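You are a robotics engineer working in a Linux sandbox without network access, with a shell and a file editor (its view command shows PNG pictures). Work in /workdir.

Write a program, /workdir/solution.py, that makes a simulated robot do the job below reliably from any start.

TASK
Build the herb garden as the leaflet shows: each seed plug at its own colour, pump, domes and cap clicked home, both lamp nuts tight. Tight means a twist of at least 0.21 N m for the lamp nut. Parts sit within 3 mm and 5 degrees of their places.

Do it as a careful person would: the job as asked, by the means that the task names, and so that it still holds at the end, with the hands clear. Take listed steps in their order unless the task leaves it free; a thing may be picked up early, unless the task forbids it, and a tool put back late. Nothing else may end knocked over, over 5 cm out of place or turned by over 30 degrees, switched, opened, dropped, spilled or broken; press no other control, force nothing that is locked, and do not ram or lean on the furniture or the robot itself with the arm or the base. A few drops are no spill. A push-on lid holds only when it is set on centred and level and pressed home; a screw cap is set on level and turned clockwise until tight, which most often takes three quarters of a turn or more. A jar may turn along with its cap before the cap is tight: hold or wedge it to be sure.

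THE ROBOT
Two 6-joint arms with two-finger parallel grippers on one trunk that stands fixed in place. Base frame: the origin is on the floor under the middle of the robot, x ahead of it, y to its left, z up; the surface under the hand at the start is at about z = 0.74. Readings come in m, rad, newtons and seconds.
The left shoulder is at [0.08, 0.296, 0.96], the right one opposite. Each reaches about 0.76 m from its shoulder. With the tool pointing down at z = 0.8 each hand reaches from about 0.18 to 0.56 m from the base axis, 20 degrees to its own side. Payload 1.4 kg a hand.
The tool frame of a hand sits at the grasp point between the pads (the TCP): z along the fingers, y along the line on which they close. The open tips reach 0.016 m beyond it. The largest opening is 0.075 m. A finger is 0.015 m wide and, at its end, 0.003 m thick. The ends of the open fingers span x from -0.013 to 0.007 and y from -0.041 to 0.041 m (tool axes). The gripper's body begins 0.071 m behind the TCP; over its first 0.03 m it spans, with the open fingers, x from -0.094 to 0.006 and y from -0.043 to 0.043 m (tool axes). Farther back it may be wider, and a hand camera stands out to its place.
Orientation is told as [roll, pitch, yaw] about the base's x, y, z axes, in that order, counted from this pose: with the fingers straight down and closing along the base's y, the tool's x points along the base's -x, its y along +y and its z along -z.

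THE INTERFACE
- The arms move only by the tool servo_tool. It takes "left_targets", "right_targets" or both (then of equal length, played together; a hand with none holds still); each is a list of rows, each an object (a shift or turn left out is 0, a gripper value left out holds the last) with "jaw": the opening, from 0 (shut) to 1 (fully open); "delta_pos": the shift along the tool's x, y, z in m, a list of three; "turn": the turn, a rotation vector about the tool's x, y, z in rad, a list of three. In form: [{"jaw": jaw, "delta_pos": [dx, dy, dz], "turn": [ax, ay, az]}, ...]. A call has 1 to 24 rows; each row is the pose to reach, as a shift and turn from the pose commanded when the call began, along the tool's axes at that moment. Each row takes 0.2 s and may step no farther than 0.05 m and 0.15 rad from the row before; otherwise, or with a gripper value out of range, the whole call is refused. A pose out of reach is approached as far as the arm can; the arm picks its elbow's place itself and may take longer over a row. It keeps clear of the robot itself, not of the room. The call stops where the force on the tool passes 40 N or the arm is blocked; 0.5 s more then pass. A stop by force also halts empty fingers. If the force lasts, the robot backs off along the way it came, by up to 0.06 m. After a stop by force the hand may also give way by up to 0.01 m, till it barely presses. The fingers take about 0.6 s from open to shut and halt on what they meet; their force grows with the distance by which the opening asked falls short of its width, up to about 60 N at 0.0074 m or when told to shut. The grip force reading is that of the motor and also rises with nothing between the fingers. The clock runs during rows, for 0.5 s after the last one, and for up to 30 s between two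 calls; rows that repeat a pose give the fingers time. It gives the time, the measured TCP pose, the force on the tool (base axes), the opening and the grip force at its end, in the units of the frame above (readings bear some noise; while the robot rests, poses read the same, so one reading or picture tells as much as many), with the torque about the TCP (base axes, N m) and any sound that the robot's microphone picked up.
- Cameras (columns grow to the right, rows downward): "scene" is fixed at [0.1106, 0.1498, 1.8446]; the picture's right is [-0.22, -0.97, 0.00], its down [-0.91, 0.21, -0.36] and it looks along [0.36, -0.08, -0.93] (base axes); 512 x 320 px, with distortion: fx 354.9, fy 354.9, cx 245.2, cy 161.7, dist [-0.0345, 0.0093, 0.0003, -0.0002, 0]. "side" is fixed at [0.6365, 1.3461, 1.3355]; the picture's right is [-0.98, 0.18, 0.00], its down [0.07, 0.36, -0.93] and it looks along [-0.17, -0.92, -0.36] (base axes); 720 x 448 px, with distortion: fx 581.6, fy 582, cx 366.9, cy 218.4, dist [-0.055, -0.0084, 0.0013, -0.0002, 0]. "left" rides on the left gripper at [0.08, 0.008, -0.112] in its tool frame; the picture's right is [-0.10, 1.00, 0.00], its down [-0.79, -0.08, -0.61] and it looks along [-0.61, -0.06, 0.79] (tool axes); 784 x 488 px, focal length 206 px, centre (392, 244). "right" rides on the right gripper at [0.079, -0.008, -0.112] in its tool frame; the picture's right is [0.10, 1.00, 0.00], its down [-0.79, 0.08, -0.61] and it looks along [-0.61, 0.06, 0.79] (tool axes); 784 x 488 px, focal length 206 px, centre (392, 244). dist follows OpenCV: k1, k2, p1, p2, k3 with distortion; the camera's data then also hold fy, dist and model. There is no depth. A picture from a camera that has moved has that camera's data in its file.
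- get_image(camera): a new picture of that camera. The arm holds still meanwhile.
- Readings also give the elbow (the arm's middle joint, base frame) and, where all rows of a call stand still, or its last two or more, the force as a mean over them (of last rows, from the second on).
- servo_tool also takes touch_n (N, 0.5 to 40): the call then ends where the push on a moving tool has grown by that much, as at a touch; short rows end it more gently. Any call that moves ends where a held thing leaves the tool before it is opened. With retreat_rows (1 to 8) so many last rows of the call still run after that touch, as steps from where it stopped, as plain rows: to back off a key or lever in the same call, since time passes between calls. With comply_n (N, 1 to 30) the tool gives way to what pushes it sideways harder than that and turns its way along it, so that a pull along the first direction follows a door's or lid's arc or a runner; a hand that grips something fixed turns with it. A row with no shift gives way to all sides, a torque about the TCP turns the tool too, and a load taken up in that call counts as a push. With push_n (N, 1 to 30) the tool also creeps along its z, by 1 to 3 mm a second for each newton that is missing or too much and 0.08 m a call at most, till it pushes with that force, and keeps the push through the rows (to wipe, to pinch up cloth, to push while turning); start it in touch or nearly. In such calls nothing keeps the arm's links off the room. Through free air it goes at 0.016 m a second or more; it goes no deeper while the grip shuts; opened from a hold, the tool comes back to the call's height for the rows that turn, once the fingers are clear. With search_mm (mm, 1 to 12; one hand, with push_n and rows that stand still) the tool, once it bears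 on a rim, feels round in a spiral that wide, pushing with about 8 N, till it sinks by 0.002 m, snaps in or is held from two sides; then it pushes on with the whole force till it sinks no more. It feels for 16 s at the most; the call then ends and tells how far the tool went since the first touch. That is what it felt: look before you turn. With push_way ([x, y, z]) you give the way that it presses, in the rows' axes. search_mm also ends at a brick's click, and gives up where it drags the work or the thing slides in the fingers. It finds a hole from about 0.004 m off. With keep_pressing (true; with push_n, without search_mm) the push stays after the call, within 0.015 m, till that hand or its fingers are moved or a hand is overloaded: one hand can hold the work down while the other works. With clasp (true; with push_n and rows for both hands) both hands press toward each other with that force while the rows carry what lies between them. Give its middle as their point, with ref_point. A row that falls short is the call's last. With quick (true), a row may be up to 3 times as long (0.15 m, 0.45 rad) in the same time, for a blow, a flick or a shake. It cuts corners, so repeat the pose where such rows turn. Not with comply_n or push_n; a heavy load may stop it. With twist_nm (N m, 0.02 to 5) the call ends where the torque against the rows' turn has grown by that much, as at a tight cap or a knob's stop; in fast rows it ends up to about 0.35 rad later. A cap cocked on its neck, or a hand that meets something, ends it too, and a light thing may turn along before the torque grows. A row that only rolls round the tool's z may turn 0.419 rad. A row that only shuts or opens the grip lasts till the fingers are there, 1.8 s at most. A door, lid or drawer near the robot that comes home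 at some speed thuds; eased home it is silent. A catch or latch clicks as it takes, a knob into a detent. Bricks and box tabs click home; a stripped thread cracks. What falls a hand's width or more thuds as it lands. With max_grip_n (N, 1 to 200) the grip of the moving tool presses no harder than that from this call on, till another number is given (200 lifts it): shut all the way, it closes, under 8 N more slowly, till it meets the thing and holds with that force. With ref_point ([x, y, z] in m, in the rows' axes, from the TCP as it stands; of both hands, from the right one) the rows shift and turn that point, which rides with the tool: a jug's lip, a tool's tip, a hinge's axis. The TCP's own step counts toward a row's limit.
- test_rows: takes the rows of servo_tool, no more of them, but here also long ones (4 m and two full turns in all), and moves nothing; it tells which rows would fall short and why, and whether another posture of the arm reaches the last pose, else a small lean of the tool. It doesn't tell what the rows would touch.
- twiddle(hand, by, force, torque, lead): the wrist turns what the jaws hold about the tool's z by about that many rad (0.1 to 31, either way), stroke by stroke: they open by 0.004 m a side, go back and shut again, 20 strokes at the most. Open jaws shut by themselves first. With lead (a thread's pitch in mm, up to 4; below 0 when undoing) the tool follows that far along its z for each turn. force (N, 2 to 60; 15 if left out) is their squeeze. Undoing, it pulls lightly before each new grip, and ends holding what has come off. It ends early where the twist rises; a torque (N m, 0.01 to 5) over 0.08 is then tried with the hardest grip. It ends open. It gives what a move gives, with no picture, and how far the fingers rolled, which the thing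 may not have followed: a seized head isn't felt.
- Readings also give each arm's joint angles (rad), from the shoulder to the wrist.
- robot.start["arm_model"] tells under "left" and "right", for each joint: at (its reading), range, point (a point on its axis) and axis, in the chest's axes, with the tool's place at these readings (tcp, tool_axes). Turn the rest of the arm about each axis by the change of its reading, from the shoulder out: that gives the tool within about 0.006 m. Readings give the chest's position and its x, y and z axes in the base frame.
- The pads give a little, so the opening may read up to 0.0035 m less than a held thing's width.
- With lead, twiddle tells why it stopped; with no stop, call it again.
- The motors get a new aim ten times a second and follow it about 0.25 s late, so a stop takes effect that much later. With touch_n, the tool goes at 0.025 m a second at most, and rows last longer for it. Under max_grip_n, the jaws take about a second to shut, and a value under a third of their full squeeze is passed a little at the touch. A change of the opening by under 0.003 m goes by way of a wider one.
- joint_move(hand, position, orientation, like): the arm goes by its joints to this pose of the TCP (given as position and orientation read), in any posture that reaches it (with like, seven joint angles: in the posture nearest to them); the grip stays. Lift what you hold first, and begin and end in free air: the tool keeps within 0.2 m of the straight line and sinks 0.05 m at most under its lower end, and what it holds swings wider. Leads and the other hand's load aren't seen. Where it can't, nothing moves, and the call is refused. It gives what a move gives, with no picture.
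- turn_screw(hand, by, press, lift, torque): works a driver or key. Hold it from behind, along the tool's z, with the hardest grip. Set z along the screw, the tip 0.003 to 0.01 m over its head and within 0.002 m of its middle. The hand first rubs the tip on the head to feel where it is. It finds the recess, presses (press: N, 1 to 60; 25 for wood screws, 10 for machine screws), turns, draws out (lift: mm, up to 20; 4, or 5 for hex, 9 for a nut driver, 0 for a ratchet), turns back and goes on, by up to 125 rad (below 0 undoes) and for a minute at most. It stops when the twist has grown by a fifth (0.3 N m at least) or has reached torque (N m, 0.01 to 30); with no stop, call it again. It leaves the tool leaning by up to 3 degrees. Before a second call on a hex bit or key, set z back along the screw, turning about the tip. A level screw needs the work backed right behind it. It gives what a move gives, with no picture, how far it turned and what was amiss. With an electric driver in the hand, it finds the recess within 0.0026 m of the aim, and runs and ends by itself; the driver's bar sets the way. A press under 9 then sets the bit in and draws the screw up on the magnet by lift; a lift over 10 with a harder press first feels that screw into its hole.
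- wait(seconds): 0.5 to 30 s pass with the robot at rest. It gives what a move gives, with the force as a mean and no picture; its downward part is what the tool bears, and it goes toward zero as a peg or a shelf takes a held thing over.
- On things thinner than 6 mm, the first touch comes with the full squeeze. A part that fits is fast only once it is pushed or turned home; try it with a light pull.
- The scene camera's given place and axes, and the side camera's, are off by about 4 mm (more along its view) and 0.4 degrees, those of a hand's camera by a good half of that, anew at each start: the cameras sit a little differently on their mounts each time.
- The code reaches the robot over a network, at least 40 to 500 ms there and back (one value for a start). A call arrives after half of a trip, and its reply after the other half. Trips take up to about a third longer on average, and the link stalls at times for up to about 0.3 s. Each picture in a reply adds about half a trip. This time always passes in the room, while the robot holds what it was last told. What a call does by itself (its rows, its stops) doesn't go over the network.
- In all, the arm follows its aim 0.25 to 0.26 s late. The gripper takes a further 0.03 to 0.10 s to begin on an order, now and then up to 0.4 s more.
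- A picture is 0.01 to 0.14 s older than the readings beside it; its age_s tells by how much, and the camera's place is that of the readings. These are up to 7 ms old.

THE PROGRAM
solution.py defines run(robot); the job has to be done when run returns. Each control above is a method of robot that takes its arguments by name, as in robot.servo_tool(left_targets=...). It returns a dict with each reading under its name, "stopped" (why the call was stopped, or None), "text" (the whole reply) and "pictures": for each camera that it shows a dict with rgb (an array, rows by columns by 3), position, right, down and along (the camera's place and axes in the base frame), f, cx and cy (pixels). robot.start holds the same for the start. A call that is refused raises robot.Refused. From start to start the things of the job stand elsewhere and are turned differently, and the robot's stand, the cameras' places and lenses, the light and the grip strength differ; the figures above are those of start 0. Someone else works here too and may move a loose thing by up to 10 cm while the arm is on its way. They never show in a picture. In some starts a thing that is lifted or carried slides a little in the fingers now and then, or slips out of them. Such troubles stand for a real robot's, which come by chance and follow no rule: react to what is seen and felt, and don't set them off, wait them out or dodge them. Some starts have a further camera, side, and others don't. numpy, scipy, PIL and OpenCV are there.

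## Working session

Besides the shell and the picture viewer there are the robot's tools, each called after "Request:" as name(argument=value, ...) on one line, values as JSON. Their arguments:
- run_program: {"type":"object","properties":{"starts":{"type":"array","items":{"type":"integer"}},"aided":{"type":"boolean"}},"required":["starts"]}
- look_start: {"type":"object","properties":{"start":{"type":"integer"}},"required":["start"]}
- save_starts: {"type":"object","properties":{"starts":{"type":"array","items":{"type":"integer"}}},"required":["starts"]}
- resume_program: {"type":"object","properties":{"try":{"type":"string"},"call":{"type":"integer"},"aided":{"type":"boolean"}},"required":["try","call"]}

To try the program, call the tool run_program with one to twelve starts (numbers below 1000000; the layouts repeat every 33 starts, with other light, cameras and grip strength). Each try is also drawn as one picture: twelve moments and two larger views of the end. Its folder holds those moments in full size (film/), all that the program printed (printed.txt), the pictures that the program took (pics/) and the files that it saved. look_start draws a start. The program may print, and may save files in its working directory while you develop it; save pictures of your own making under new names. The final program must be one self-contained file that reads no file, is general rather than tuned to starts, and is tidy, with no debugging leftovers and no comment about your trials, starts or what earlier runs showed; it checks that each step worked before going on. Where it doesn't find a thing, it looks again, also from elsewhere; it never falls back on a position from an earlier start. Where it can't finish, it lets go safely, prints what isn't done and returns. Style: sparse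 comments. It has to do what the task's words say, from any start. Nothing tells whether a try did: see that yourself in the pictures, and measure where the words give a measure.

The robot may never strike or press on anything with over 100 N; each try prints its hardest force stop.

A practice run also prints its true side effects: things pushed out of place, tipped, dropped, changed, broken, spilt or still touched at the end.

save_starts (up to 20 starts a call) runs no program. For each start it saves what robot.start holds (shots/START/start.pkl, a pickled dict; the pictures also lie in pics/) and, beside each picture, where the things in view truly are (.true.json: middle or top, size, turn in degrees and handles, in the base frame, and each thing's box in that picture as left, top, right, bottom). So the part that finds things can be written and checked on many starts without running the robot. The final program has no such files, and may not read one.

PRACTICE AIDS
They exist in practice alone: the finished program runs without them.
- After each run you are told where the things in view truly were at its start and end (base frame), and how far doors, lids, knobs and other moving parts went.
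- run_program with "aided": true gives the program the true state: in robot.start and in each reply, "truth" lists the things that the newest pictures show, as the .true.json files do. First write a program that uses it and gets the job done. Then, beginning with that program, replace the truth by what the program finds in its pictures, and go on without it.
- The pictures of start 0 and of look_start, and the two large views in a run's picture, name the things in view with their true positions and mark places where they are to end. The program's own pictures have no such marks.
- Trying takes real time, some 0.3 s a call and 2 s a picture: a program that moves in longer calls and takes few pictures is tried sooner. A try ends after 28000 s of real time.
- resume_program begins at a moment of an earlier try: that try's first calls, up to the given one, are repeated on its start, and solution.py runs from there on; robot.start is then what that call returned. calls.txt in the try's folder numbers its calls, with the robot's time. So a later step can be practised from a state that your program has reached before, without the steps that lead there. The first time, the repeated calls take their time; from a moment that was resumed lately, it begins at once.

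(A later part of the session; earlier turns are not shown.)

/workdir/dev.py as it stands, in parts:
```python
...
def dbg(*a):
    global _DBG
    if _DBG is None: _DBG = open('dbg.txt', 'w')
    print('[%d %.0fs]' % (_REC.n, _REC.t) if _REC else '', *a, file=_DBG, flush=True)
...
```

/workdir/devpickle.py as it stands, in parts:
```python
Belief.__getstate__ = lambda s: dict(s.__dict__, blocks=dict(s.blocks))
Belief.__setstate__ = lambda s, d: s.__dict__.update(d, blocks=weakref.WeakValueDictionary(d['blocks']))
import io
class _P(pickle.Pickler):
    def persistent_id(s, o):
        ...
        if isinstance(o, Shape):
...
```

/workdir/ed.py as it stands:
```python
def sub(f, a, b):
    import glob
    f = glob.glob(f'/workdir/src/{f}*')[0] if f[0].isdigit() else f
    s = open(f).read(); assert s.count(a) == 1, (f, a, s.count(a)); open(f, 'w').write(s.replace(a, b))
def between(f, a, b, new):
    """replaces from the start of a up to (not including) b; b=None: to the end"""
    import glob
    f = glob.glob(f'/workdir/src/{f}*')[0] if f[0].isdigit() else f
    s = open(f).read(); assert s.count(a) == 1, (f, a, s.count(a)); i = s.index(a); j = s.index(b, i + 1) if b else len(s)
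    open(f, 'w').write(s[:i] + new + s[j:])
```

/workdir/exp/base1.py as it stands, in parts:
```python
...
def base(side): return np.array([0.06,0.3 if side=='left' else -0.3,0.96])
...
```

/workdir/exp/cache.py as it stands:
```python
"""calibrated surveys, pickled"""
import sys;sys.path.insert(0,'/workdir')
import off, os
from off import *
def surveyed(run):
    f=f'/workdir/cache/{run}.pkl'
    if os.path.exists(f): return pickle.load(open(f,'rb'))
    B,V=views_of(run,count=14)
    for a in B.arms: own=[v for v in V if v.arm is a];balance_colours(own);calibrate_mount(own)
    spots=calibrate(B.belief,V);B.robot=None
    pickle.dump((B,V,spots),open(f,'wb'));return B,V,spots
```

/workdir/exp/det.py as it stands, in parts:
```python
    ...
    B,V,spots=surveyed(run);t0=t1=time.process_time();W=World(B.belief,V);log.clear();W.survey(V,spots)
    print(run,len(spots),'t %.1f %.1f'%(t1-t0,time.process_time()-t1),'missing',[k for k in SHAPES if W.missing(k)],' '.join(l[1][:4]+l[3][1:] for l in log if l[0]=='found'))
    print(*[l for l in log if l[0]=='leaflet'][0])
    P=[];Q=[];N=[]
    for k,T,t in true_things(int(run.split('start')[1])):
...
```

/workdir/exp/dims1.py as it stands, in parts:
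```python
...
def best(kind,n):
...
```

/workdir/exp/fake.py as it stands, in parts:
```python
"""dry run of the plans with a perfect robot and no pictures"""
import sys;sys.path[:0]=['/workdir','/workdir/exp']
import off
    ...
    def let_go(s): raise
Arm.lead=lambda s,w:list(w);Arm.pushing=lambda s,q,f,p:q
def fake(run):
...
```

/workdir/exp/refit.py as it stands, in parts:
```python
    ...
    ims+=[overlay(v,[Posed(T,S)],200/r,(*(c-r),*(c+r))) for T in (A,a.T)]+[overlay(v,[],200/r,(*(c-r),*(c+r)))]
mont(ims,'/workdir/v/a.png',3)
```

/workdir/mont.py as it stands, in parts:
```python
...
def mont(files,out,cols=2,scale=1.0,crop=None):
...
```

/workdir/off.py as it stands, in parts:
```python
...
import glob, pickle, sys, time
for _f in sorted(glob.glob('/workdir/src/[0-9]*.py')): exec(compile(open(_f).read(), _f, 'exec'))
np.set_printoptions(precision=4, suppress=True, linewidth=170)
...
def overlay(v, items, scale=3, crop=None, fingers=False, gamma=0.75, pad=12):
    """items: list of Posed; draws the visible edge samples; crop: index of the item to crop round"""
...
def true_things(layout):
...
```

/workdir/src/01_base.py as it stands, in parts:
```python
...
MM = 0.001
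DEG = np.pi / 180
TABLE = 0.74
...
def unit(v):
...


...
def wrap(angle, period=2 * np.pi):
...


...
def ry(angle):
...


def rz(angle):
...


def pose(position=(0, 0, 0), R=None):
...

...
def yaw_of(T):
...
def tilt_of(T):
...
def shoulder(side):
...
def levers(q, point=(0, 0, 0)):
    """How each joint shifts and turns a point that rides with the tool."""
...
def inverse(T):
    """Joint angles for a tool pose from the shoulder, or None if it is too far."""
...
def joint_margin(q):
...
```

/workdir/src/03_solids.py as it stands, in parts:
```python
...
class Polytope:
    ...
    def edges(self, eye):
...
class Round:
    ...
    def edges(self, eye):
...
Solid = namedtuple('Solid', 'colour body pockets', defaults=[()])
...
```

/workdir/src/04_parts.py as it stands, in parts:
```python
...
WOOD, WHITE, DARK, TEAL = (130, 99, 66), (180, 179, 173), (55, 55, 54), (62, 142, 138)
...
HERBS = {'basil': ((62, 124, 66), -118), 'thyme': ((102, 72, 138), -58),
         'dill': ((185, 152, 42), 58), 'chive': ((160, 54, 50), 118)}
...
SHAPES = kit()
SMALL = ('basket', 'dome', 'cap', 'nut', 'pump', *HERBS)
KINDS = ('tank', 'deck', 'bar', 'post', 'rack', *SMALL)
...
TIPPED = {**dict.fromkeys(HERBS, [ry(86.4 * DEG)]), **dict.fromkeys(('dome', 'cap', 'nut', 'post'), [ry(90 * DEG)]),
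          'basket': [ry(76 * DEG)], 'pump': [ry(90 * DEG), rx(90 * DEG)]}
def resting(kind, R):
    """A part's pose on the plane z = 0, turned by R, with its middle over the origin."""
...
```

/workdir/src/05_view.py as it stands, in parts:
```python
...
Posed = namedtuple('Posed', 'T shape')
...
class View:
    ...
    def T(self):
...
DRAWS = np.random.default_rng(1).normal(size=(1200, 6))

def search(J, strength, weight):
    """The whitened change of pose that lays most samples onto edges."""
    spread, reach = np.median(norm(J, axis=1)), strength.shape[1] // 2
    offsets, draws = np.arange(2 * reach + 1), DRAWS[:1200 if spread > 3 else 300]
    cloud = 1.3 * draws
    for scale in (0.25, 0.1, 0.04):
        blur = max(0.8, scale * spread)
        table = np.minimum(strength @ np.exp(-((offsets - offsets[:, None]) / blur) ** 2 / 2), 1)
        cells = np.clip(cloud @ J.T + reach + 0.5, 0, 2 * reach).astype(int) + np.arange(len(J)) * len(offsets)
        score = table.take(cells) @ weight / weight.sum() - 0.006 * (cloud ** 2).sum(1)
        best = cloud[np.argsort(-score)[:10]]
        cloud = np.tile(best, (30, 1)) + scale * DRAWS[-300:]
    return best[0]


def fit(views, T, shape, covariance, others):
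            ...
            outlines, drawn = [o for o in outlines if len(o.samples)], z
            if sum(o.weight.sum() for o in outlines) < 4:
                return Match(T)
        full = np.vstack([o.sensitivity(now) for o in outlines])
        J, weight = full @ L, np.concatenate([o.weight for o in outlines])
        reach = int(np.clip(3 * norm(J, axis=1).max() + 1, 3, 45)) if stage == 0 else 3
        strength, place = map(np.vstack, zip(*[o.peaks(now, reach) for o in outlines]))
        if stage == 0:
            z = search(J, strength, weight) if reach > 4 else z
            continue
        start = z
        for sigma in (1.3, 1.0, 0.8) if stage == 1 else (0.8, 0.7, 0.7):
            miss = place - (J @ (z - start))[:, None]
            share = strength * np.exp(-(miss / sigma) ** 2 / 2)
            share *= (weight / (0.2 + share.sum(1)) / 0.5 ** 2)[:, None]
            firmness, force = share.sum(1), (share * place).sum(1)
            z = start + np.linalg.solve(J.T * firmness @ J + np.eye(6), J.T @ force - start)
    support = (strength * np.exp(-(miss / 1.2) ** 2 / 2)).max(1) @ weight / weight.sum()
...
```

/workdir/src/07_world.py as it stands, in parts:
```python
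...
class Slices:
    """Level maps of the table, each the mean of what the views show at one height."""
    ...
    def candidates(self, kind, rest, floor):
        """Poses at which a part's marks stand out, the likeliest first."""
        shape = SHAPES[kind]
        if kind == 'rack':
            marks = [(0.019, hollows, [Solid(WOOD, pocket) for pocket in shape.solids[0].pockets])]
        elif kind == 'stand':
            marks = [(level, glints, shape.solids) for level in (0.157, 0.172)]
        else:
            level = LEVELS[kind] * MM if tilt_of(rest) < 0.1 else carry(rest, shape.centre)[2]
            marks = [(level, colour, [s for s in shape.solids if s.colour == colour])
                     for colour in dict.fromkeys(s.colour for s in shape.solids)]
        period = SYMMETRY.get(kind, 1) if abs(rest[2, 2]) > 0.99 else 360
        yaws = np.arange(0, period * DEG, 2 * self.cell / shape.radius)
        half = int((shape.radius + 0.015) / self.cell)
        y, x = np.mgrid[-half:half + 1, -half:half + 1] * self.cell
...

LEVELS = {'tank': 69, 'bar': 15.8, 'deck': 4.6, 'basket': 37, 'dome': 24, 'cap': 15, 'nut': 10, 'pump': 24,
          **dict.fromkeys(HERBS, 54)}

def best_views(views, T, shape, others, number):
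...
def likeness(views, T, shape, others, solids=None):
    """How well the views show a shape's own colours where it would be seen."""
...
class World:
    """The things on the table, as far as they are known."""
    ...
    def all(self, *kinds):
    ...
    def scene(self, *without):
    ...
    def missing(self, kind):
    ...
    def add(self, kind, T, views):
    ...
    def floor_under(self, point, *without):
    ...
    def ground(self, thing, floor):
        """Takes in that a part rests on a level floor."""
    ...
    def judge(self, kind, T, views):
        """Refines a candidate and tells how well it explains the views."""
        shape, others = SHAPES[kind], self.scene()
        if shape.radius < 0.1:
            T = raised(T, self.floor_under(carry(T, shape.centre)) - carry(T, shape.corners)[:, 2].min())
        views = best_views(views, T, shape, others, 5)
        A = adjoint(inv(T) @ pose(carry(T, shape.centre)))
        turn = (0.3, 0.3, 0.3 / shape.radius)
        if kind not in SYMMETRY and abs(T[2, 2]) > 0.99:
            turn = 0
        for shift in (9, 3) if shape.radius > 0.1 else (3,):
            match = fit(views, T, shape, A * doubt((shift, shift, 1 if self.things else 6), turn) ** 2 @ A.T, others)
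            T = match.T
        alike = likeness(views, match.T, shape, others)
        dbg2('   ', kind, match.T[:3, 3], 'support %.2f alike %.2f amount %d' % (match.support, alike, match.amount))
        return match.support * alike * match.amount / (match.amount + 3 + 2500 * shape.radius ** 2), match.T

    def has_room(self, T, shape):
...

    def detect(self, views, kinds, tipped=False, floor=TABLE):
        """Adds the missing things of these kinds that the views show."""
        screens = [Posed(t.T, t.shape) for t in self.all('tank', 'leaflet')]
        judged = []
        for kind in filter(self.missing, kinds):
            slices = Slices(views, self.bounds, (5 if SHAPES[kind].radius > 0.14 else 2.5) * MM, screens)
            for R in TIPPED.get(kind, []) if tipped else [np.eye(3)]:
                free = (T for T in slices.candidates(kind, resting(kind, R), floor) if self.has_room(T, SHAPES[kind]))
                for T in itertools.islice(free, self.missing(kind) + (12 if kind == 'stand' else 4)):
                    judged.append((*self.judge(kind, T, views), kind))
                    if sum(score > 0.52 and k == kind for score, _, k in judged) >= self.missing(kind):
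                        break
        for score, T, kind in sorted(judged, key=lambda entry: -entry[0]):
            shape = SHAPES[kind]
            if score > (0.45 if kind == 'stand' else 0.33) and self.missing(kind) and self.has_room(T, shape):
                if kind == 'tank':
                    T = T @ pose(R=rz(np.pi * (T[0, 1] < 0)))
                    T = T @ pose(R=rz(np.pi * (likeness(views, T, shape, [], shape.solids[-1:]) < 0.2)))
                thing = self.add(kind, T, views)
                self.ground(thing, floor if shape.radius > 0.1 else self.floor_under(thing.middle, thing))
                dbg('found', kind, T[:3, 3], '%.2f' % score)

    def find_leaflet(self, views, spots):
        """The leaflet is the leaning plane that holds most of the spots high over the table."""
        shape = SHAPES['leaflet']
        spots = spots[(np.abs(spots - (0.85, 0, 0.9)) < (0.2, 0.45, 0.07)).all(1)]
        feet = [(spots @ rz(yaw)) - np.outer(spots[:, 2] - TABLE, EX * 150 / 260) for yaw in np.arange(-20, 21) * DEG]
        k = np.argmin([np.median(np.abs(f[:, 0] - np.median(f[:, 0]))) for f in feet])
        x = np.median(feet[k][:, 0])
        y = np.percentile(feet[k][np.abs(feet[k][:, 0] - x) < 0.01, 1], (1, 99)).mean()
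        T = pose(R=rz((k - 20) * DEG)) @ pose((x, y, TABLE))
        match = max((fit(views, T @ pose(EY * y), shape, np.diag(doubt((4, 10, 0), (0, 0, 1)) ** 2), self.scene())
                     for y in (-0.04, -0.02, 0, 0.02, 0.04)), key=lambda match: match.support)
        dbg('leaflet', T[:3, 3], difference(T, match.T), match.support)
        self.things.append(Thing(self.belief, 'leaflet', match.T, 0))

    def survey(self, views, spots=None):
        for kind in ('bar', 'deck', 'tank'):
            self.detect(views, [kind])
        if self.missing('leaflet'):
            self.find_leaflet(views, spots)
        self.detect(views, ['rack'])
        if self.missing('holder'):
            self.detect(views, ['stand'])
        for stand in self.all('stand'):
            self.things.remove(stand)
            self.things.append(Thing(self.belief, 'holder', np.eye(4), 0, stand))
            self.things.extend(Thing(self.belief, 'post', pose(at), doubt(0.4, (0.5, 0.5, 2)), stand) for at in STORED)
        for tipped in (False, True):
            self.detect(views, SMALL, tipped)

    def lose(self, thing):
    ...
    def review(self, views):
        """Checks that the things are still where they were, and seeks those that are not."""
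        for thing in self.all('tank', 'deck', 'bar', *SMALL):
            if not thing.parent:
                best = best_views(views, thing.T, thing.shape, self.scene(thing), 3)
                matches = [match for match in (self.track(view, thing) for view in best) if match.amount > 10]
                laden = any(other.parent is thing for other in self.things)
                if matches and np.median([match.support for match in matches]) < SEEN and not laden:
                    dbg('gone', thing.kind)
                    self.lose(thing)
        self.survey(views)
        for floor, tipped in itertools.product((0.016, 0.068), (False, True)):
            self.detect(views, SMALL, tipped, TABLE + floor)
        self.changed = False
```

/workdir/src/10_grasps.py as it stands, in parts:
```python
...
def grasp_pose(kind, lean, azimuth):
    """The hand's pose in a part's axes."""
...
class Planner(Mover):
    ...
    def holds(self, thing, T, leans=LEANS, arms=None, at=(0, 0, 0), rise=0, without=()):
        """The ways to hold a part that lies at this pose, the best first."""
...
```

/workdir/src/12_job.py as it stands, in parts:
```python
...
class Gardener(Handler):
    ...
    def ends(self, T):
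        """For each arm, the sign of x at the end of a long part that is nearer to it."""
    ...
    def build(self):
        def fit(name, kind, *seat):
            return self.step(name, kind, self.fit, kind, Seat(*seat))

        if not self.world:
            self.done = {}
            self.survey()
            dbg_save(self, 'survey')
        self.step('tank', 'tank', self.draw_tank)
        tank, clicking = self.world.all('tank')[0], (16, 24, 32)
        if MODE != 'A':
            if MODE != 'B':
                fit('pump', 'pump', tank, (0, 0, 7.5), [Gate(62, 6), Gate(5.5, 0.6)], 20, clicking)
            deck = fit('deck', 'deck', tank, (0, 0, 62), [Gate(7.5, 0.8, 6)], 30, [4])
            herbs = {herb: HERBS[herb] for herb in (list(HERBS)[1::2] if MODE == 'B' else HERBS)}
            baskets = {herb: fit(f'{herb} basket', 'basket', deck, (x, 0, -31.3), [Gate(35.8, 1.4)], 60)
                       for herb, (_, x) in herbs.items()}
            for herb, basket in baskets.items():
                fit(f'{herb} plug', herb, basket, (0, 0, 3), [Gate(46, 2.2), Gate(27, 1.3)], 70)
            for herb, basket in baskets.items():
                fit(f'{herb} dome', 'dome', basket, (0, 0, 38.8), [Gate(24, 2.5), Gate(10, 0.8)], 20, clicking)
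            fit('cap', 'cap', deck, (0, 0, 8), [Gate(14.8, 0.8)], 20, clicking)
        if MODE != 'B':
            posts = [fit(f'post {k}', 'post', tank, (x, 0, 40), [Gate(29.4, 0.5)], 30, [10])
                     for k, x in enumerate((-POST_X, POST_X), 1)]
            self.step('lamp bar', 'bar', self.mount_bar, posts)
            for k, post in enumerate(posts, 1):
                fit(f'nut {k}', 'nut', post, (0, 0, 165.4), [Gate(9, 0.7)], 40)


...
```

```bash
cd /workdir && cat > /tmp/t.py <<'EOF'
import sys;sys.path[:0]=['/workdir','/workdir/exp']
import off
from off import *
from cache import surveyed
B,V,spots=surveyed('013_start8');W=World(B.belief,V)
o=World.observe
def ob(s,v,t):
    m=o(s,v,t);b=t if t.kind=='bar' else s.all('bar')[0]
    if t.kind in('bar','deck','tank'):print(t.kind,V.index(v),b.T[:3,3],'%.2f %d %.1f'%m[1:4],np.sqrt(np.diag(B.belief.P[b.at,b.at]))[:3]*1000,B.left.model.base.T[:3,3]);return m
World.observe=ob
W.survey(V,spots);print(W.all('bar')[0].T[:3,3])
b=W.all('bar')[0];mont([overlay(v,[Posed(b.T,b.shape)],0.8) for v in best_views(V,b.T,b.shape,[],4)],'/workdir/v/a.png',2)
EOF
python /tmp/t.py | grep -v found | head -14;python /tmp/t.py | tail -1
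```

```text
bar 2 [0.2379 0.0068 0.7356] 0.93 319 3.2 [1.8826 1.8683 1.8724] [0.0621 0.3065 0.9548]
bar 11 [0.2379 0.0067 0.7356] 0.85 316 1.0 [1.8691 1.8651 1.8689] [0.0623 0.3068 0.955 ]
bar 3 [0.2377 0.0068 0.7359] 0.74 233 6.5 [1.8661 1.8637 1.8663] [0.0631 0.3074 0.9538]
bar 1 [0.2377 0.007  0.736 ] 0.98 267 19.1 [1.8657 1.8633 1.8654] [0.0629 0.3073 0.9539]
bar 0 [0.2377 0.007  0.736 ] 0.79 212 0.6 [1.8654 1.8626 1.8634] [0.063  0.3071 0.9536]
bar 10 [0.2377 0.007  0.736 ] 0.69 158 1.2 [1.8652 1.8624 1.8627] [0.063  0.3068 0.9537]
bar 5 [0.2377 0.007  0.736 ] 0.00 171 95.8 [1.8652 1.8624 1.8627] [0.063  0.3068 0.9537]
bar 8 [0.2377 0.007  0.736 ] 0.63 137 7.7 [1.8651 1.8621 1.8624] [0.0627 0.3068 0.9542]
bar 9 [0.2377 0.007  0.736 ] 0.64 26 1.0 [1.865  1.862  1.8623] [0.0628 0.3069 0.9542]
bar 4 [0.2377 0.007  0.736 ] 0.00 0 0.0 [1.865  1.862  1.8623] [0.0628 0.3069 0.9542]
deck 0 [0.2378 0.0068 0.74  ] 0.94 410 0.0 [1.4148 1.546  0.2024] [0.0623 0.3083 0.9556]
deck 10 [0.2378 0.0067 0.74  ] 0.97 350 0.7 [1.4013 1.5418 0.2024] [0.0624 0.3084 0.9556]
deck 2 [0.2377 0.0068 0.74  ] 0.96 347 0.5 [1.3996 1.5405 0.2024] [0.0621 0.3086 0.9558]
deck 6 [0.2377 0.0067 0.74  ] 0.97 343 1.0 [1.3982 1.5399 0.2024] [0.0621 0.3085 0.9558]
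[0.2376 0.0065 0.7402]
```

View /workdir/v/a.png

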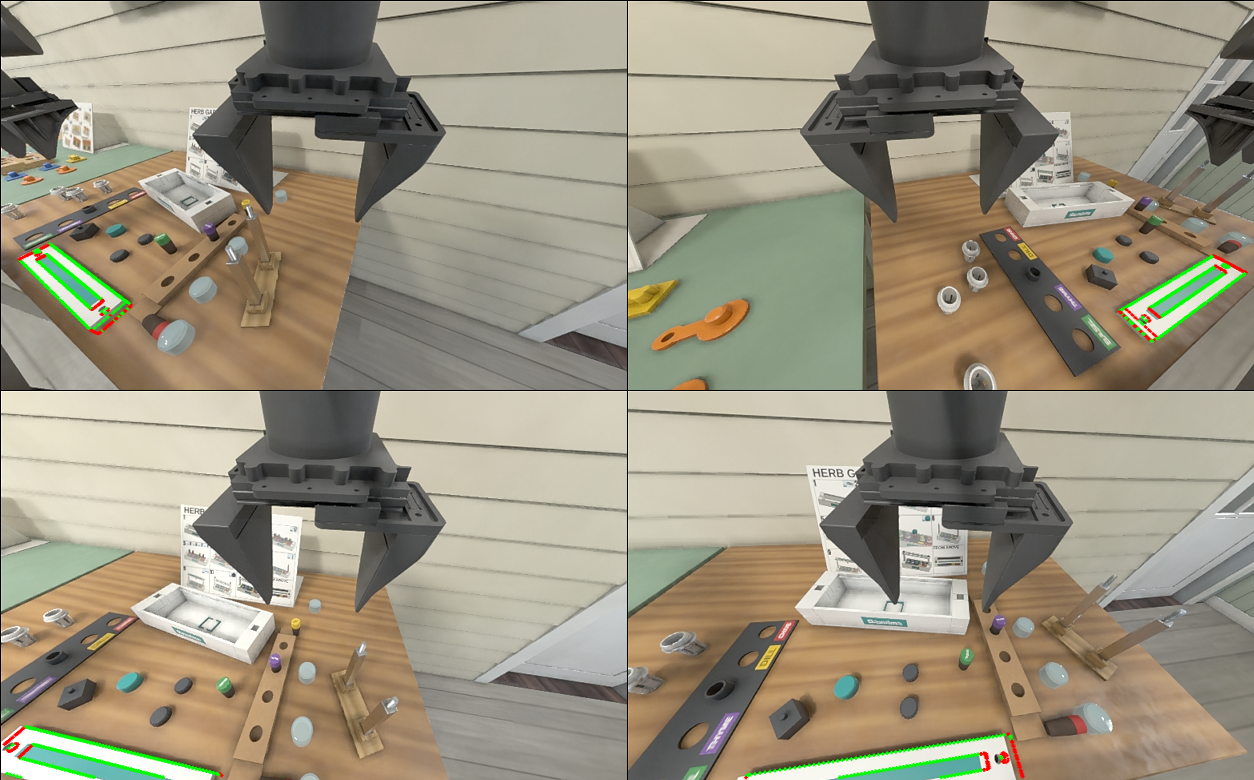

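```bash
cd /workdir && cat > p_.py <<'EOF'
from ed import *
sub('05','''def search(J, strength, weight):
    """The whitened change of pose that lays most samples onto edges."""''','''def search(J, strength, weight, lengthwise):
    """The whitened change of pose that lays most samples onto edges; few of them fix it lengthwise."""''')
sub('05',"for scale in (0.25, 0.1, 0.04):","for scale in (0.25, 0.1, 0.04, 0.02):")
sub('05',"""+ scale * DRAWS[-300:]
""","""+ scale * DRAWS[-300:]
        cloud = np.vstack([cloud, best[0] + np.outer(np.linspace(-3, 3, 61), lengthwise)])
""")
sub('05',"            z = search(J, strength, weight) if reach > 4 else z\n","""            lengthwise = unit(np.linalg.pinv(L, 1e-6)[:, shape.levers.argmin()])
            z = search(J, strength, weight, lengthwise) if reach > 4 else z
""")
between('07',"    def detect(self","    def find_leaflet",'''    def detect(self, views, kinds, least=0.33, rests=((False, 0),)):
        """Adds the missing things of these kinds that the views show, upright or tipped, at heights over the table."""
        screens = [Posed(t.T, t.shape) for t in self.all('tank', 'leaflet')]
        judged = []
        for kind, (tipped, height) in itertools.product(filter(self.missing, kinds), rests):
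            shape, wanted = SHAPES[kind], self.missing(kind)
            slices = Slices(views, self.bounds, (5 if shape.radius > 0.14 else 2.5) * MM, screens * (height == 0))
            for R in TIPPED.get(kind, []) if tipped else [np.eye(3)]:
                free = (T for T in slices.candidates(kind, resting(kind, R), TABLE + height) if self.has_room(T, shape))
                for T in itertools.islice(free, wanted + (12 if kind == 'stand' else 3)):
                    if sum(score > 0.52 and k == kind for score, _, k in judged) >= wanted:
                        break
                    judged.append((*self.judge(kind, T, views), kind))
        for score, T, kind in sorted(judged, key=lambda entry: -entry[0]):
            shape = SHAPES[kind]
            if score > least and self.missing(kind) and self.has_room(T, shape):
                if kind == 'tank':
                    T = T @ pose(R=rz(np.pi * (T[0, 1] < 0)))
                    T = T @ pose(R=rz(np.pi * (likeness(views, T, shape, [], shape.solids[-1:]) < 0.2)))
                thing = self.add(kind, T, views)
                self.ground(thing, TABLE if shape.radius > 0.1 else self.floor_under(thing.middle, thing))
                dbg('found', kind, T[:3, 3], '%.2f' % score, round(tilt_of(T) / DEG))

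    def herb_at(self, views, T, *without):
        """The herb whose colour the head of a plug shows best."""
        return max(HERBS, key=lambda herb: likeness(views, T, SHAPES[herb], self.scene(*without), SHAPES[herb].solids[1:]))

''')
sub('07',"""        alike = likeness(views, match.T, shape, others)
""","""        alike = likeness(views, T, shape, others) * (kind not in HERBS or self.herb_at(views, T) == kind)
""")
sub('07',"self.detect(views, ['stand'])","self.detect(views, ['stand'], 0.45)")
sub('07',"""        for tipped in (False, True):
            self.detect(views, SMALL, tipped)
""","""        self.detect(views, SMALL, 0.42)
        self.detect(views, SMALL, 0.42, [(False, 0), (True, 0)])
        self.detect(views, SMALL, 0.27, list(itertools.product((False, True), (0, 0.012, 0.07))))
""")
sub('07',"""        for floor, tipped in itertools.product((0.016, 0.068), (False, True)):
            self.detect(views, SMALL, tipped, TABLE + floor)
""","")
sub('/workdir/exp/det.py',"    print(*[l for l in log if l[0]=='leaflet'][0])\n","")
sub('/workdir/exp/det.py',"for k in SHAPES if W","for k in KINDS if W")
EOF
python p_.py; (python exp/det.py 012_start4 012_start10 013_start{0,1} > /tmp/d1 &  python exp/det.py 013_start{3,8,21}; wait; cat /tmp/d1); (python exp/fake.py 012_start4 012_start10 013_start{0,1} > /tmp/d1 2>&1 &  python exp/fake.py 013_start{3,8,21}; wait; cat /tmp/d1)
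```

```text
013_start3 2256 t 0.0 9.3 missing [] bar.73 deck.65 tank.66 rack.51 stan.64 dome.90 dome.89 dome.87 dome.86 bask.65 pump.65 cap.64 bask.62 bask.60 thym.59 basi.57 bask.57 chiv.54 nut.53 nut.50 dill.63
  scale 0.9974 rms [0.2 0.3 0.4] []
013_start8 3088 t 0.0 12.4 missing [] bar.70 deck.65 tank.69 rack.48 stan.62 dome.89 dome.87 dome.86 dome.67 pump.63 nut.63 dill.63 cap.62 bask.60 bask.59 thym.58 basi.55 nut.54 bask.48 chiv.63 bask.41
  scale 0.9972 rms [0.3 0.3 0.4] []
013_start21 3434 t 0.0 9.6 missing [] bar.78 deck.65 tank.71 rack.50 stan.63 dome.90 dome.90 dome.89 dome.74 pump.70 nut.65 nut.65 thym.64 cap.61 bask.59 bask.55 bask.54 bask.53 chiv.46 dill.57 basi.54
  scale 0.9962 rms [0.4 0.3 0.4] []
012_start4 3691 t 0.0 7.4 missing [] bar.78 deck.68 tank.68 rack.46 stan.66 dome.87 dome.85 dome.77 dome.69 dill.65 nut.63 cap.63 pump.62 nut.60 bask.58 bask.54 thym.53 bask.50 bask.48 chiv.48 basi.45
  scale 0.9972 rms [0.4 0.5 0.4] []
012_start10 3531 t 0.0 7.8 missing [] bar.65 deck.60 tank.67 rack.42 stan.61 dome.89 dome.87 dome.84 dome.82 nut.64 nut.63 pump.63 bask.62 bask.62 bask.59 basi.59 chiv.58 dill.58 bask.55 cap.52 thym.51
  scale 0.9946 rms [0.5 0.4 0.4] [('bar', [2.6, 1.0, -0.7], 0)]
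013_start0 2114 t 0.0 8.6 missing [] bar.75 deck.67 tank.70 rack.44 stan.66 dome.88 dome.86 dome.85 dome.83 pump.70 cap.67 bask.65 nut.64 thym.63 nut.63 basi.62 bask.59 chiv.58 bask.54 bask.47 dill.58
  scale 0.9963 rms [0.4 0.3 0.4] []
013_start1 2236 t 0.0 8.8 missing ['tank'] bar.83 deck.66 rack.48 stan.62 dome.88 dome.88 dome.86 cap.68 nut.68 nut.67 pump.64 basi.61 dill.61 bask.60 bask.60 dome.57 bask.55 chiv.52 bask.49 thym.68
  scale 0.9984 rms [0.2 0.3 0.4] []
MISHAP a part cannot be lined up with its place ['build:260', 'fit:239', 'step:233', 'step:228', 'fit:200', 'deliver:177', 'insert:207', 'enter:161', 'line_up:147']
013_start3 sim 1166 cpu 13 [ 0.42 -0.  ] [20, 10] thyme:r10 v T-0 basil:r10 v pump:l10 v cap:l10 v nut:r10 v nut:r10 T-0 v pump:l10 deck:l10 basket:l10 basket:l20 basket:l50 basket:l30 basil:l10 thyme:r20 dill:r120 v T-2 dill:r70 T-8 T-8 chive:r10 dome:r10 v T-0 dome:l10 dome:r20 dome:r10 dome:r40 v dome:r10 cap:l10 T-0 post:r10 v post:l10
MISHAP a part cannot be lined up with its place ['build:260', 'fit:239', 'step:233', 'step:228', 'fit:200', 'deliver:177', 'insert:207', 'enter:161', 'line_up:147']
013_start8 sim 1200 cpu 10 [ 0.41 -0.  ] [10, 10] basil:r10 v pump:l10 v cap:r10 v nut:l10 v pump:l10 deck:l10 basket:l10 basket:l10 basket:l20 basket:l30 basil:l10 thyme:r20 dill:r10 chive:r260 v chive:r-45 dome:r10 v dome:l10 dome:r20 dome:r10 dome:r30 v T-4 dome:r10 cap:r10 T-1 post:r10 v post:l10
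MISHAP a part cannot be lined up with its place ['build:260', 'fit:239', 'step:233', 'step:228', 'fit:200', 'deliver:177', 'insert:207', 'enter:161', 'line_up:147']
013_start21 sim 1212 cpu 10 [ 0.44 -0.  ] [20, 10] pump:l10 v cap:l10 v nut:r10 T-0 v nut:l10 v pump:l10 deck:l10 T-6 basket:l30 basket:l10 basket:l20 basket:l30 basil:r30 thyme:r30 dill:r90 v dill:r70 chive:r10 dome:r10 v dome:l10 dome:r20 T-3 dome:r20 dome:r10 T-5 T-5 cap:l10 post:r20 T-0 v post:l10
MISHAP a part cannot be lined up with its place ['build:249', 'fit:239', 'step:233', 'step:228', 'fit:200', 'deliver:177', 'insert:207', 'enter:161', 'line_up:147']
012_start4 sim 325 cpu 2 [ 0.41 -0.06] [20, 10] pump:l10 v cap:l10 v nut:l10 v nut:r10 v pump:l10
MISHAP a part cannot be lined up with its place ['build:249', 'fit:239', 'step:233', 'step:228', 'fit:200', 'deliver:177', 'insert:207', 'enter:161', 'line_up:147']
012_start10 sim 352 cpu 4 [ 0.48 -0.  ] [10, 10] basil:r10 v pump:l20 v cap:l10 v nut:r10 v T-1 nut:r10 v pump:l20
MISHAP a part cannot be lined up with its place ['build:260', 'fit:239', 'step:233', 'step:228', 'fit:200', 'deliver:177', 'insert:207', 'enter:161', 'line_up:147']
013_start0 sim 1198 cpu 12 [0.44 0.06] [10, 20] basil:r10 v pump:l10 v cap:l10 v nut:r10 v nut:r10 v T-6 T-5 pump:l10 deck:l10 basket:l50 basket:l30 basket:l10 basket:l20 basil:l10 thyme:r30 dill:r130 v dill:r70 chive:r10 dome:r10 v dome:l10 dome:r10 v dome:l10 dome:r10 dome:r40 v dome:r10 cap:l10 post:r20 T-0 v post:l10
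Traceback (most recent call last):
  File "/workdir/exp/fake.py", line 33, in <module>
    try: G.build()
         ~~~~~~~^^
  File "/workdir/src/12_job.py", line 245, in build
    self.step('tank', 'tank', self.draw_tank)
    ~~~~~~~~~^^^^^^^^^^^^^^^^^^^^^^^^^^^^^^^^
  File "/workdir/src/12_job.py", line 227, in step
    self.resurvey(kind)
    ~~~~~~~~~~~~~^^^^^^
  File "/workdir/src/09_motion.py", line 73, in resurvey
    views = views[-14:] + self.tour(variant)
                          ~~~~~~~~~^^^^^^^^^
  File "/workdir/src/09_motion.py", line 52, in tour
    views.extend(self.picture(arm) for arm in self.arms)
    ~~~~~~~~~~~~^^^^^^^^^^^^^^^^^^^^^^^^^^^^^^^^^^^^^^^^
  File "/workdir/src/09_motion.py", line 52, in <genexpr>
    views.extend(self.picture(arm) for arm in self.arms)
                 ~~~~~~~~~~~~^^^^^
  File "/workdir/src/08_arm.py", line 163, in picture
    return View(arm, self.robot.get_image(camera=arm.side)['pictures'][arm.side])
                     ^^^^^^^^^^^^^^^^^^^^
AttributeError: 'NoneType' object has no attribute 'get_image'
```

```bash
cd /workdir && python exp/det.py -v 013_start1 | grep -E "tank" | head -20; sed -i 's/^Arm.lead=lambda s,w:list(w);/Arm.lead=lambda s,w:list(w);Arm.friction=lambda s,q,w:w*1e-9;/' exp/fake.py
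```

```text
tank [ 0.385 -0.085] 0.21582848
    tank [ 0.3941 -0.0895  0.7408] support 0.12 alike 0.21 amount 1186
tank [ 0.385 -0.11 ] 0.21521777
    tank [ 0.3944 -0.1135  0.7414] support 0.13 alike 0.22 amount 1171
tank [ 0.385 -0.055] 0.21357027
    tank [ 0.3938 -0.0539  0.7396] support 0.14 alike 0.23 amount 1154
tank [ 0.385 -0.03 ] 0.20979026
    tank [ 0.3884 -0.0309  0.7378] support 0.11 alike 0.19 amount 1160
013_start1 2236 t 0.0 8.1 missing ['tank'] bar.83 deck.66 rack.48 stan.62 dome.88 dome.88 dome.86 cap.68 nut.68 nut.67 pump.64 basi.61 dill.61 bask.60 bask.60 dome.57 bask.55 chiv.52 bask.49 thym.68
```

```bash
cd /workdir && cat > p_.py <<'EOF'
from ed import *
sub('07',"""        elif kind == 'stand':
            marks""","""        elif kind == 'tank':
            marks = [(0.069, WHITE, [Solid(WHITE, shape.solids[0].body)])]
        elif kind == 'stand':
            marks""")
sub('07',"{'tank': 69, 'bar': 15.8, 'deck': 4.6, 'basket': 37, 'dome': 24, 'cap': 15, 'nut': 10, 'pump': 24,\n          **","{'bar': 15.8, 'deck': 4.6, 'basket': 37, 'dome': 24, 'cap': 15, 'nut': 10, 'pump': 24,\n          **")
sub('07',"wanted + (12 if kind == 'stand' else 3)","wanted + (4 if kind in SMALL else 12)")
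sub('12',"[Gate(29.4, 0.5)], 30, [10])","[Gate(29.4, 0.5)], 57, [6])")
EOF
python p_.py; rm cache/w013_start1.pkl; cat > /tmp/t.py <<'EOF'
import sys;sys.path[:0]=['/workdir','/workdir/exp']
import off
from off import *
from cache import surveyed
off.dbg=lambda *a:0
for run in '012_start4 012_start10 013_start0 013_start1 013_start3 013_start8 013_start21'.split():
    B,V,spots=surveyed(run);W=World(B.belief,V);L=[];off.dbg2=lambda *a:L.append(a)
    for k in ('bar','deck','tank'): W.detect(V,[k])
    W.find_leaflet(V,spots);W.detect(V,['rack']);W.detect(V,['stand'],0.45)
    print(run,[(l[0],round(float(l[2]),2)) for l in L if l[0] in SHAPES],[t.kind for t in W.things][5:])
EOF
python /tmp/t.py; (python exp/fake.py 012_start4 012_start10 013_start{0,1} > /tmp/d1 2>&1 &  python exp/fake.py 013_start{3,8,21}; wait; cat /tmp/d1) | sed -E 's/\] .*(cap:[lr][0-9]+ (T-[0-9] )?post)/] ... \1/'
```

```text
012_start4 [('bar', 0.67), ('bar', 0.6), ('deck', 1.15), ('deck', 0.67), ('tank', 0.37), ('tank', 0.31), ('rack', 0.56), ('rack', 0.44), ('rack', 0.41), ('rack', 0.35), ('rack', 0.34), ('rack', 0.34), ('rack', 0.32), ('rack', 0.32), ('rack', 0.32), ('rack', 0.31), ('rack', 0.31), ('rack', 0.31), ('rack', 0.31), ('rack', 0.31), ('rack', 0.3), ('stand', 0.53), ('stand', 0.48)] ['stand']
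012_start10 [('bar', 0.71), ('bar', 0.65), ('deck', 0.92), ('deck', 0.59), ('tank', 0.4), ('tank', 0.39), ('rack', 0.54), ('rack', 0.44), ('rack', 0.4), ('rack', 0.36), ('rack', 0.35), ('rack', 0.35), ('rack', 0.33), ('rack', 0.32), ('rack', 0.31), ('rack', 0.3), ('rack', 0.3), ('rack', 0.3), ('rack', 0.3), ('rack', 0.29), ('rack', 0.28), ('rack', 0.28), ('rack', 0.28), ('rack', 0.28), ('rack', 0.28), ('rack', 0.27), ('rack', 0.27), ('rack', 0.27), ('rack', 0.27), ('rack', 0.27), ('rack', 0.27), ('rack', 0.27), ('rack', 0.27), ('rack', 0.26), ('rack', 0.26), ('rack', 0.26), ('rack', 0.26), ('rack', 0.26), ('rack', 0.26), ('stand', 0.52), ('stand', 0.49), ('stand', 0.43), ('stand', 0.42), ('stand', 0.4), ('stand', 0.39), ('stand', 0.39), ('stand', 0.34), ('stand', 0.33), ('stand', 0.33)] ['stand']
013_start0 [('bar', 0.54), ('bar', 0.49), ('deck', 0.78), ('deck', 0.6), ('tank', 0.37), ('tank', 0.32), ('rack', 0.59), ('rack', 0.5), ('rack', 0.4), ('rack', 0.36), ('rack', 0.33), ('rack', 0.3), ('rack', 0.3), ('stand', 0.52), ('stand', 0.46), ('stand', 0.38)] ['stand']
013_start1 [('bar', 0.58), ('bar', 0.54), ('deck', 1.03), ('deck', 0.78), ('tank', 0.31), ('tank', 0.29), ('tank', 0.28), ('rack', 0.61), ('rack', 0.47), ('rack', 0.45), ('rack', 0.37), ('rack', 0.35), ('stand', 0.39), ('stand', 0.36), ('stand', 0.3), ('stand', 0.3), ('stand', 0.29)] ['stand']
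013_start3 [('bar', 0.64), ('bar', 0.59), ('deck', 0.88), ('deck', 0.63), ('tank', 0.31), ('tank', 0.29), ('rack', 0.65), ('rack', 0.5), ('rack', 0.47), ('rack', 0.37), ('rack', 0.35), ('rack', 0.34), ('rack', 0.33), ('rack', 0.32), ('rack', 0.31), ('rack', 0.31), ('rack', 0.31), ('rack', 0.3), ('rack', 0.3), ('rack', 0.3), ('rack', 0.3), ('rack', 0.29), ('stand', 0.42), ('stand', 0.37), ('stand', 0.33), ('stand', 0.33), ('stand', 0.32), ('stand', 0.32), ('stand', 0.31), ('stand', 0.3), ('stand', 0.29), ('stand', 0.28), ('stand', 0.28)] ['stand']
013_start8 [('bar', 0.56), ('bar', 0.51), ('deck', 0.88), ('deck', 0.74), ('tank', 0.37), ('tank', 0.31), ('rack', 0.64), ('rack', 0.48), ('rack', 0.41), ('rack', 0.36), ('rack', 0.34), ('rack', 0.34), ('rack', 0.33), ('rack', 0.32), ('rack', 0.32), ('rack', 0.32), ('rack', 0.32), ('rack', 0.31), ('rack', 0.31), ('rack', 0.3), ('stand', 0.53), ('stand', 0.36)] ['stand']
013_start21 [('bar', 0.66), ('bar', 0.6), ('deck', 1.08), ('deck', 0.65), ('tank', 0.36), ('tank', 0.31), ('rack', 0.63), ('rack', 0.51), ('rack', 0.46), ('rack', 0.35), ('rack', 0.34), ('rack', 0.34), ('rack', 0.34), ('rack', 0.33), ('rack', 0.33), ('rack', 0.33), ('rack', 0.33), ('rack', 0.32), ('rack', 0.31), ('stand', 0.52), ('stand', 0.5), ('stand', 0.49), ('stand', 0.46), ('stand', 0.45), ('stand', 0.43), ('stand', 0.42), ('stand', 0.4), ('stand', 0.38), ('stand', 0.38), ('stand', 0.37)] ['stand']
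MISHAP there is no free way for the arm ['build:264', 'fit:239', 'step:233', 'step:228', 'fit:203', 'deliver:177', 'set_down:120', 'go:122', 'route:104']
013_start3 sim 817 cpu 16 [ 0.42 -0.  ] ... cap:l10 T-0 post:r50 T-1 post:r20 [20, 10] T-1 nut:r10 v T-28 v T-24 v T-24
MISHAP there is no free way for the arm ['build:264', 'fit:239', 'step:233', 'step:228', 'fit:198', 'pick:84', 'grasp:14', 'grasp:61', 'go:122', 'route:104']
013_start8 sim 753 cpu 12 [ 0.41 -0.  ] ... cap:r10 T-1 post:r50 T-1 post:r10 [10, 10] nut:l20 T-21
013_start21 sim 1305 cpu 13 [ 0.44 -0.  ] ... cap:l10 post:r57 T-0 post:r10 [20, 10] T-1 nut:l10 nut:r10
012_start4 sim 1279 cpu 12 [ 0.41 -0.06] ... cap:l10 T-1 post:r40 T-2 post:r30 [10, 10] T-1 T-2 nut:l10 nut:r10
012_start10 sim 1364 cpu 13 [ 0.48 -0.  ] ... cap:l20 post:r10 v post:l20 post:r10 [-20, -10] T-3 nut:r10 v T-3 nut:l20 T-3 nut:r20
MISHAP the bar is out of reach ['build:262', 'step:233', 'step:228', 'mount_bar:111', 'end_holds:39']
013_start0 sim 790 cpu 12 [0.44 0.06] ... cap:l10 post:r20 T-0 v post:l10 post:r40
MISHAP there is no free way for the arm ['build:264', 'fit:239', 'step:233', 'step:228', 'fit:198', 'pick:84', 'grasp:14', 'grasp:61', 'go:122', 'route:104']
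013_start1 sim 771 cpu 13 [ 0.42 -0.  ] ... cap:l10 T-1 post:r30 T-1 post:r50 T-1 [10, 10] T-3 nut:r10 T-16
```

```bash
cd /workdir && for s in 3 8 1; do python exp/fake.py -v 013_start$s | grep -E -A2 "^(pick nut|set down nut|tight route -0.0[12])" | grep -vE "approach|gripped|^--" | cut -c1-260 | tail -7; done; cat > /tmp/t.py <<'EOF'
import sys;sys.path[:0]=['/workdir','/workdir/exp']
from fake import *
off.dbg=lambda *a:0
G=fake('013_start0')
try: G.build()
except Mishap: pass
bar=G.world.all('bar')[0];print(bar.T[:3,3],yaw_of(bar.T)/DEG,[(t.kind,t.T[:3,3].round(3)) for t in G.world.all('nut','rack','post')])
for arm,end in G.ends(bar.T).items():
    print(arm.side,[(h.lean,h.azimuth,round(h.cost,1)) for x in (0.155,0.17) for h in G.holds(bar,bar.T,range(-30,51,10),[arm],(end*x,0,0))])
EOF
python /tmp/t.py
```

```text
tight route -0.024224281147791744 [-68, -62, -69, -56, -39, -68, -38, -44, -33, -62, -33, -32, -39, -32, -52, -31, -32, -33, -38, -31, -31, -32, -31, -24, -31] [30. 30. 30. 30. 30. 30. 30. 30. 30. 30. 30. 30. 30. 30. 30. 30. 30. 30. 30. 30. 30. 30. 30. 30. 30.
 30. 30. 30. 30. 27. 14.  1. -6. -1.  1.  9. 18. 23. 19. 17. 18. 17.]
MISHAP in hand there is no free way for the arm
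set down nut [ 0.295 -0.065  0.74 ]
tight route -0.024224281147791744 [-66, -62, -72, -52, -39, -65, -36, -40, -32, -58, -33, -32, -38, -33, -51, -31, -33, -31, -39, -31, -31, -32, -31, -24, -31] [30. 30. 30. 30. 30. 30. 30. 30. 30. 30. 30. 30. 30. 30. 30. 30. 30. 30. 30. 30. 30. 30. 30. 30. 30.
 30. 30. 30. 30. 27. 14.  1. -6. -1.  1.  9. 18. 23. 19. 17. 18. 17.]
MISHAP in hand there is no free way for the arm
pick nut left lean 10 cost 2.0 [ 0.3694 -0.0333  0.74  ]
set down nut [0.3225 0.42   0.74  ]
pick nut left lean 20 cost 3.8 [ 0.3137 -0.0303  0.74  ]
tight route -0.021206605961560522 [-39, -36, -38, -35, -33, -38, -27, -34, -21, -38, -23, -21, -34, -23, -38, -21, -23, -23, -34, -21, -23, -23, -23, -21, -23] [23. 26. 30. 30. 30. 30. 30. 30. 30. 30. 30. 30. 30. 30. 30. 30. 30. 30. 30. 30. 30. 30. 30. 30. 30.
 -3. -2.  8.  9. 10. 14. 14. 13. 12.]
MISHAP nut 1 there is no free way for the arm
set down nut [ 0.425 -0.495  0.74 ]
tight route -0.007213032750868471 [-27, -27, -21, -23, -18, -21, -9, -20, -10, -24, -8, -10, -23, -7, -23, -10, -8, -7, -19, -10, -7, -8, -7, -10, -7] [30. 30. 30. 30. 30. 30. 30. 30. 30. 30. 30. 30. 30. 30. 30. 30. 30. 30. 30. 30. 30. 30. 30. 30. 30. 30. 30. 
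 30. 30. 25. 12.  8.  6.  4.  5.  6.  6.  7.  7.  7.]
pick nut right lean 10 cost 2.0 [ 0.405 -0.255  0.74 ]
tight route -0.01610005383987049 [-38, -37, -35, -33, -29, -38, -23, -33, -18, -38, -23, -16, -33, -17, -38, -16, -23, -17, -33, -16, -17, -23, -17, -16, -17] [24. 29. 30. 30. 30. 30. 30. 30. 30. 30. 30. 30. 30. 30. 30. 30. 30. 30. 30. 30. 30. 30. 30. 30. 30. 
 20. 20. 20. 20. 20.]
MISHAP nut 1 there is no free way for the arm
[0.3171 0.0636 0.7399] 86.35839162551356 [('rack', array([ 0.468, -0.167,  0.74 ])), ('post', array([ 0.423, -0.105,  0.78 ])), ('post', array([0.457, 0.225, 0.78 ])), ('nut', array([ 0.4 , -0.35,  0.74])), ('nut', array([ 0.48, -0.38,  0.74]))]
left [(-10, 180, np.float64(3.2)), (10, 180, np.float64(3.6)), (0, 180, np.float64(3.7)), (-20, 180, np.float64(4.0)), (-10, 0, np.float64(4.0)), (10, 0, np.float64(4.5)), (0, 0, np.float64(4.6)), (-30, 180, np.float64(4.8)), (20, 180, np.float64(4.8)), (-20, 0, np.float64(4.8)), (-30, 0, np.float64(5.6)), (30, 180, np.float64(6.0)), (20, 0, np.float64(6.1)), (40, 180, np.float64(7.3)), (50, 180, np.float64(8.7)), (-10, 180, np.float64(3.2)), (10, 180, np.float64(3.7)), (0, 180, np.float64(3.8)), (-10, 0, np.float64(3.9)), (-20, 180, np.float64(4.0)), (10, 0, np.float64(4.4)), (0, 0, np.float64(4.5)), (-20, 0, np.float64(4.7)), (-30, 180, np.float64(4.8)), (20, 180, np.float64(4.9)), (-30, 0, np.float64(5.5)), (20, 0, np.float64(5.7)), (30, 180, np.float64(6.1)), (40, 180, np.float64(7.5)), (30, 0, np.float64(7.8)), (50, 180, np.float64(9.2))]
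right [(-10, 0, np.float64(3.3)), (20, 0, np.float64(3.7)), (-20, 0, np.float64(4.2)), (-30, 0, np.float64(4.8)), (40, 0, np.float64(5.6)), (30, 0, np.float64(5.8)), (50, 0, np.float64(6.6)), (10, 0, np.float64(2.7)), (-10, 0, np.float64(3.6)), (20, 0, np.float64(3.7)), (30, 0, np.float64(4.6)), (-30, 0, np.float64(5.1)), (40, 0, np.float64(5.7)), (50, 0, np.float64(6.8))]
```

```bash
cd /workdir && cat > /tmp/t.py <<'EOF'
import sys;sys.path[:0]=['/workdir','/workdir/exp']
from off import *
for off4 in (-5,0,5):
  for h in (0.032,0):
    row=[]
    for x in (0.41,0.44,0.46,0.48,0.5,0.52):
        best=None
        for tilt in range(0,30):
            for lean in range(-30,51,10):
                for az in (0,180):
                    for gx in (0.155,0.172):
                        T=pose((x,0,0.93+h),ry(-tilt*DEG)@rz(np.pi/2))@pose((gx,0,0))@grasp_pose('bar',lean,az)
                        q=inverse(inv(shoulder('left'))@T)
                        if q is not None and joint_margin(q-np.eye(6)[3]*off4*DEG)>0.04 and not best: best=(tilt,lean,az)
            if best: break
        row.append(best)
    print(off4,h,row)
for s in range(33):
    t={k:t for k,T,t in true_things(s)}
    print(s,t['bar']['centre'][:2],round(wrap(t['bar']['yaw']-90,180)),t['tank']['centre'][:2],end=' | ')
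EOF
python /tmp/t.py; python - <<'EOF'
import sys;sys.path[:0]=['/workdir','/workdir/exp']
from off import *
from cache import surveyed
print()
for run in '012_start4 012_start10 013_start0 013_start1 013_start3 013_start8 013_start21'.split():
    B,V,spots=surveyed(run);print([(a.model.offset.value/DEG).round(1).tolist() for a in B.arms])
EOF
```

```text
-5 0.032 [(0, -30, 0), (0, -30, 0), (0, -30, 0), (0, -30, 0), (0, -30, 0), (2, -30, 0)]
-5 0 [(0, -30, 0), (0, -30, 0), (0, -30, 0), (0, -30, 0), (0, -30, 0), (0, -30, 0)]
0 0.032 [(0, -30, 0), (0, -30, 0), (0, -30, 0), (0, -30, 0), (0, -30, 0), (0, -30, 0)]
0 0 [(0, -30, 0), (0, -30, 0), (0, -30, 0), (0, -30, 0), (0, -30, 0), (0, -30, 0)]
5 0.032 [(0, -30, 0), (0, -30, 0), (0, -30, 0), (0, -30, 0), (0, -30, 0), (0, -30, 0)]
5 0 [(0, -30, 0), (0, -30, 0), (0, -30, 0), (0, -30, 0), (0, -30, 0), (0, -30, 0)]
0 [0.316, 0.063] -4 [0.56, 0.069] | 1 [0.288, -0.035] 1 [0.589, -0.003] | 2 [0.294, 0.002] 1 [0.51, -0.02] | 3 [0.295, 0.016] 0 [0.576, 0.036] | 4 [0.305, -0.095] 0 [0.55, -0.076] | 5 [0.295, -0.022] -3 [0.534, -0.011] | 6 [0.291, 0.0] 3 [0.553, -0.023] | 7 [0.345, 0.041] 2 [0.592, 0.035] | 8 [0.241, 0.01] -1 [0.534, 0.012] | 9 [0.253, 0.059] 7 [0.526, 0.053] | 10 [0.358, 0.02] 0 [0.547, 0.045] | 11 [0.323, -0.043] -5 [0.527, -0.047] | 12 [0.244, -0.084] -3 [0.495, -0.042] | 13 [0.303, -0.039] -1 [0.543, -0.027] | 14 [0.359, -0.04] -2 [0.589, -0.007] | 15 [0.354, 0.155] -2 [0.56, 0.13] | 16 [0.293, 0.042] 2 [0.56, 0.032] | 17 [0.362, 0.039] 8 [0.638, 0.0] | 18 [0.319, 0.043] 3 [0.51, 0.03] | 19 [0.344, -0.042] -4 [0.564, 0.011] | 20 [0.251, 0.033] -1 [0.535, 0.004] | 21 [0.315, -0.028] 0 [0.538, -0.018] | 22 [0.297, -0.088] 1 [0.585, -0.045] | 23 [0.304, -0.029] -1 [0.527, -0.023] | 24 [0.337, 0.06] -3 [0.593, 0.089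] | 25 [0.342, -0.029] -3 [0.594, -0.048] | 26 [0.285, -0.035] 0 [0.526, -0.044] | 27 [0.34, -0.099] 0 [0.635, -0.08] | 28 [0.353, 0.097] 0 [0.552, 0.079] | 29 [0.287, 0.044] -1 [0.513, 0.014] | 30 [0.305, -0.002] 2 [0.506, 0.0] | 31 [0.289, -0.069] 0 [0.555, -0.053] | 32 [0.293, 0.013] -3 [0.518, 0.057] | 
[[-0.0, 0.5, 0.1, 5.8, -0.5, 2.8], [0.4, 0.1, -0.1, 2.4, -1.4, -0.9]]
[[-0.2, -0.1, 0.3, 0.1, -0.2, -3.6], [0.1, 0.6, 0.1, 1.6, -0.8, -2.4]]
[[-0.1, 0.6, 0.1, -1.6, 0.4, 0.4], [-0.3, 0.6, 0.1, 2.1, 1.1, 5.0]]
[[0.2, 0.6, 0.3, -0.1, -0.1, -0.4], [-0.0, 0.4, 0.3, -2.1, 0.7, -3.0]]
[[-0.0, 0.3, 0.0, -2.3, -2.1, -0.6], [-0.0, 0.7, 0.6, -1.2, -1.3, 1.0]]
[[-0.1, 0.2, 0.7, 0.3, -0.1, -1.7], [0.1, 0.3, 0.2, 1.2, -0.7, 2.8]]
[[-0.2, 0.3, 0.6, -1.1, -1.9, 1.0], [0.1, 0.5, -0.2, 1.6, -2.8, -2.7]]
```

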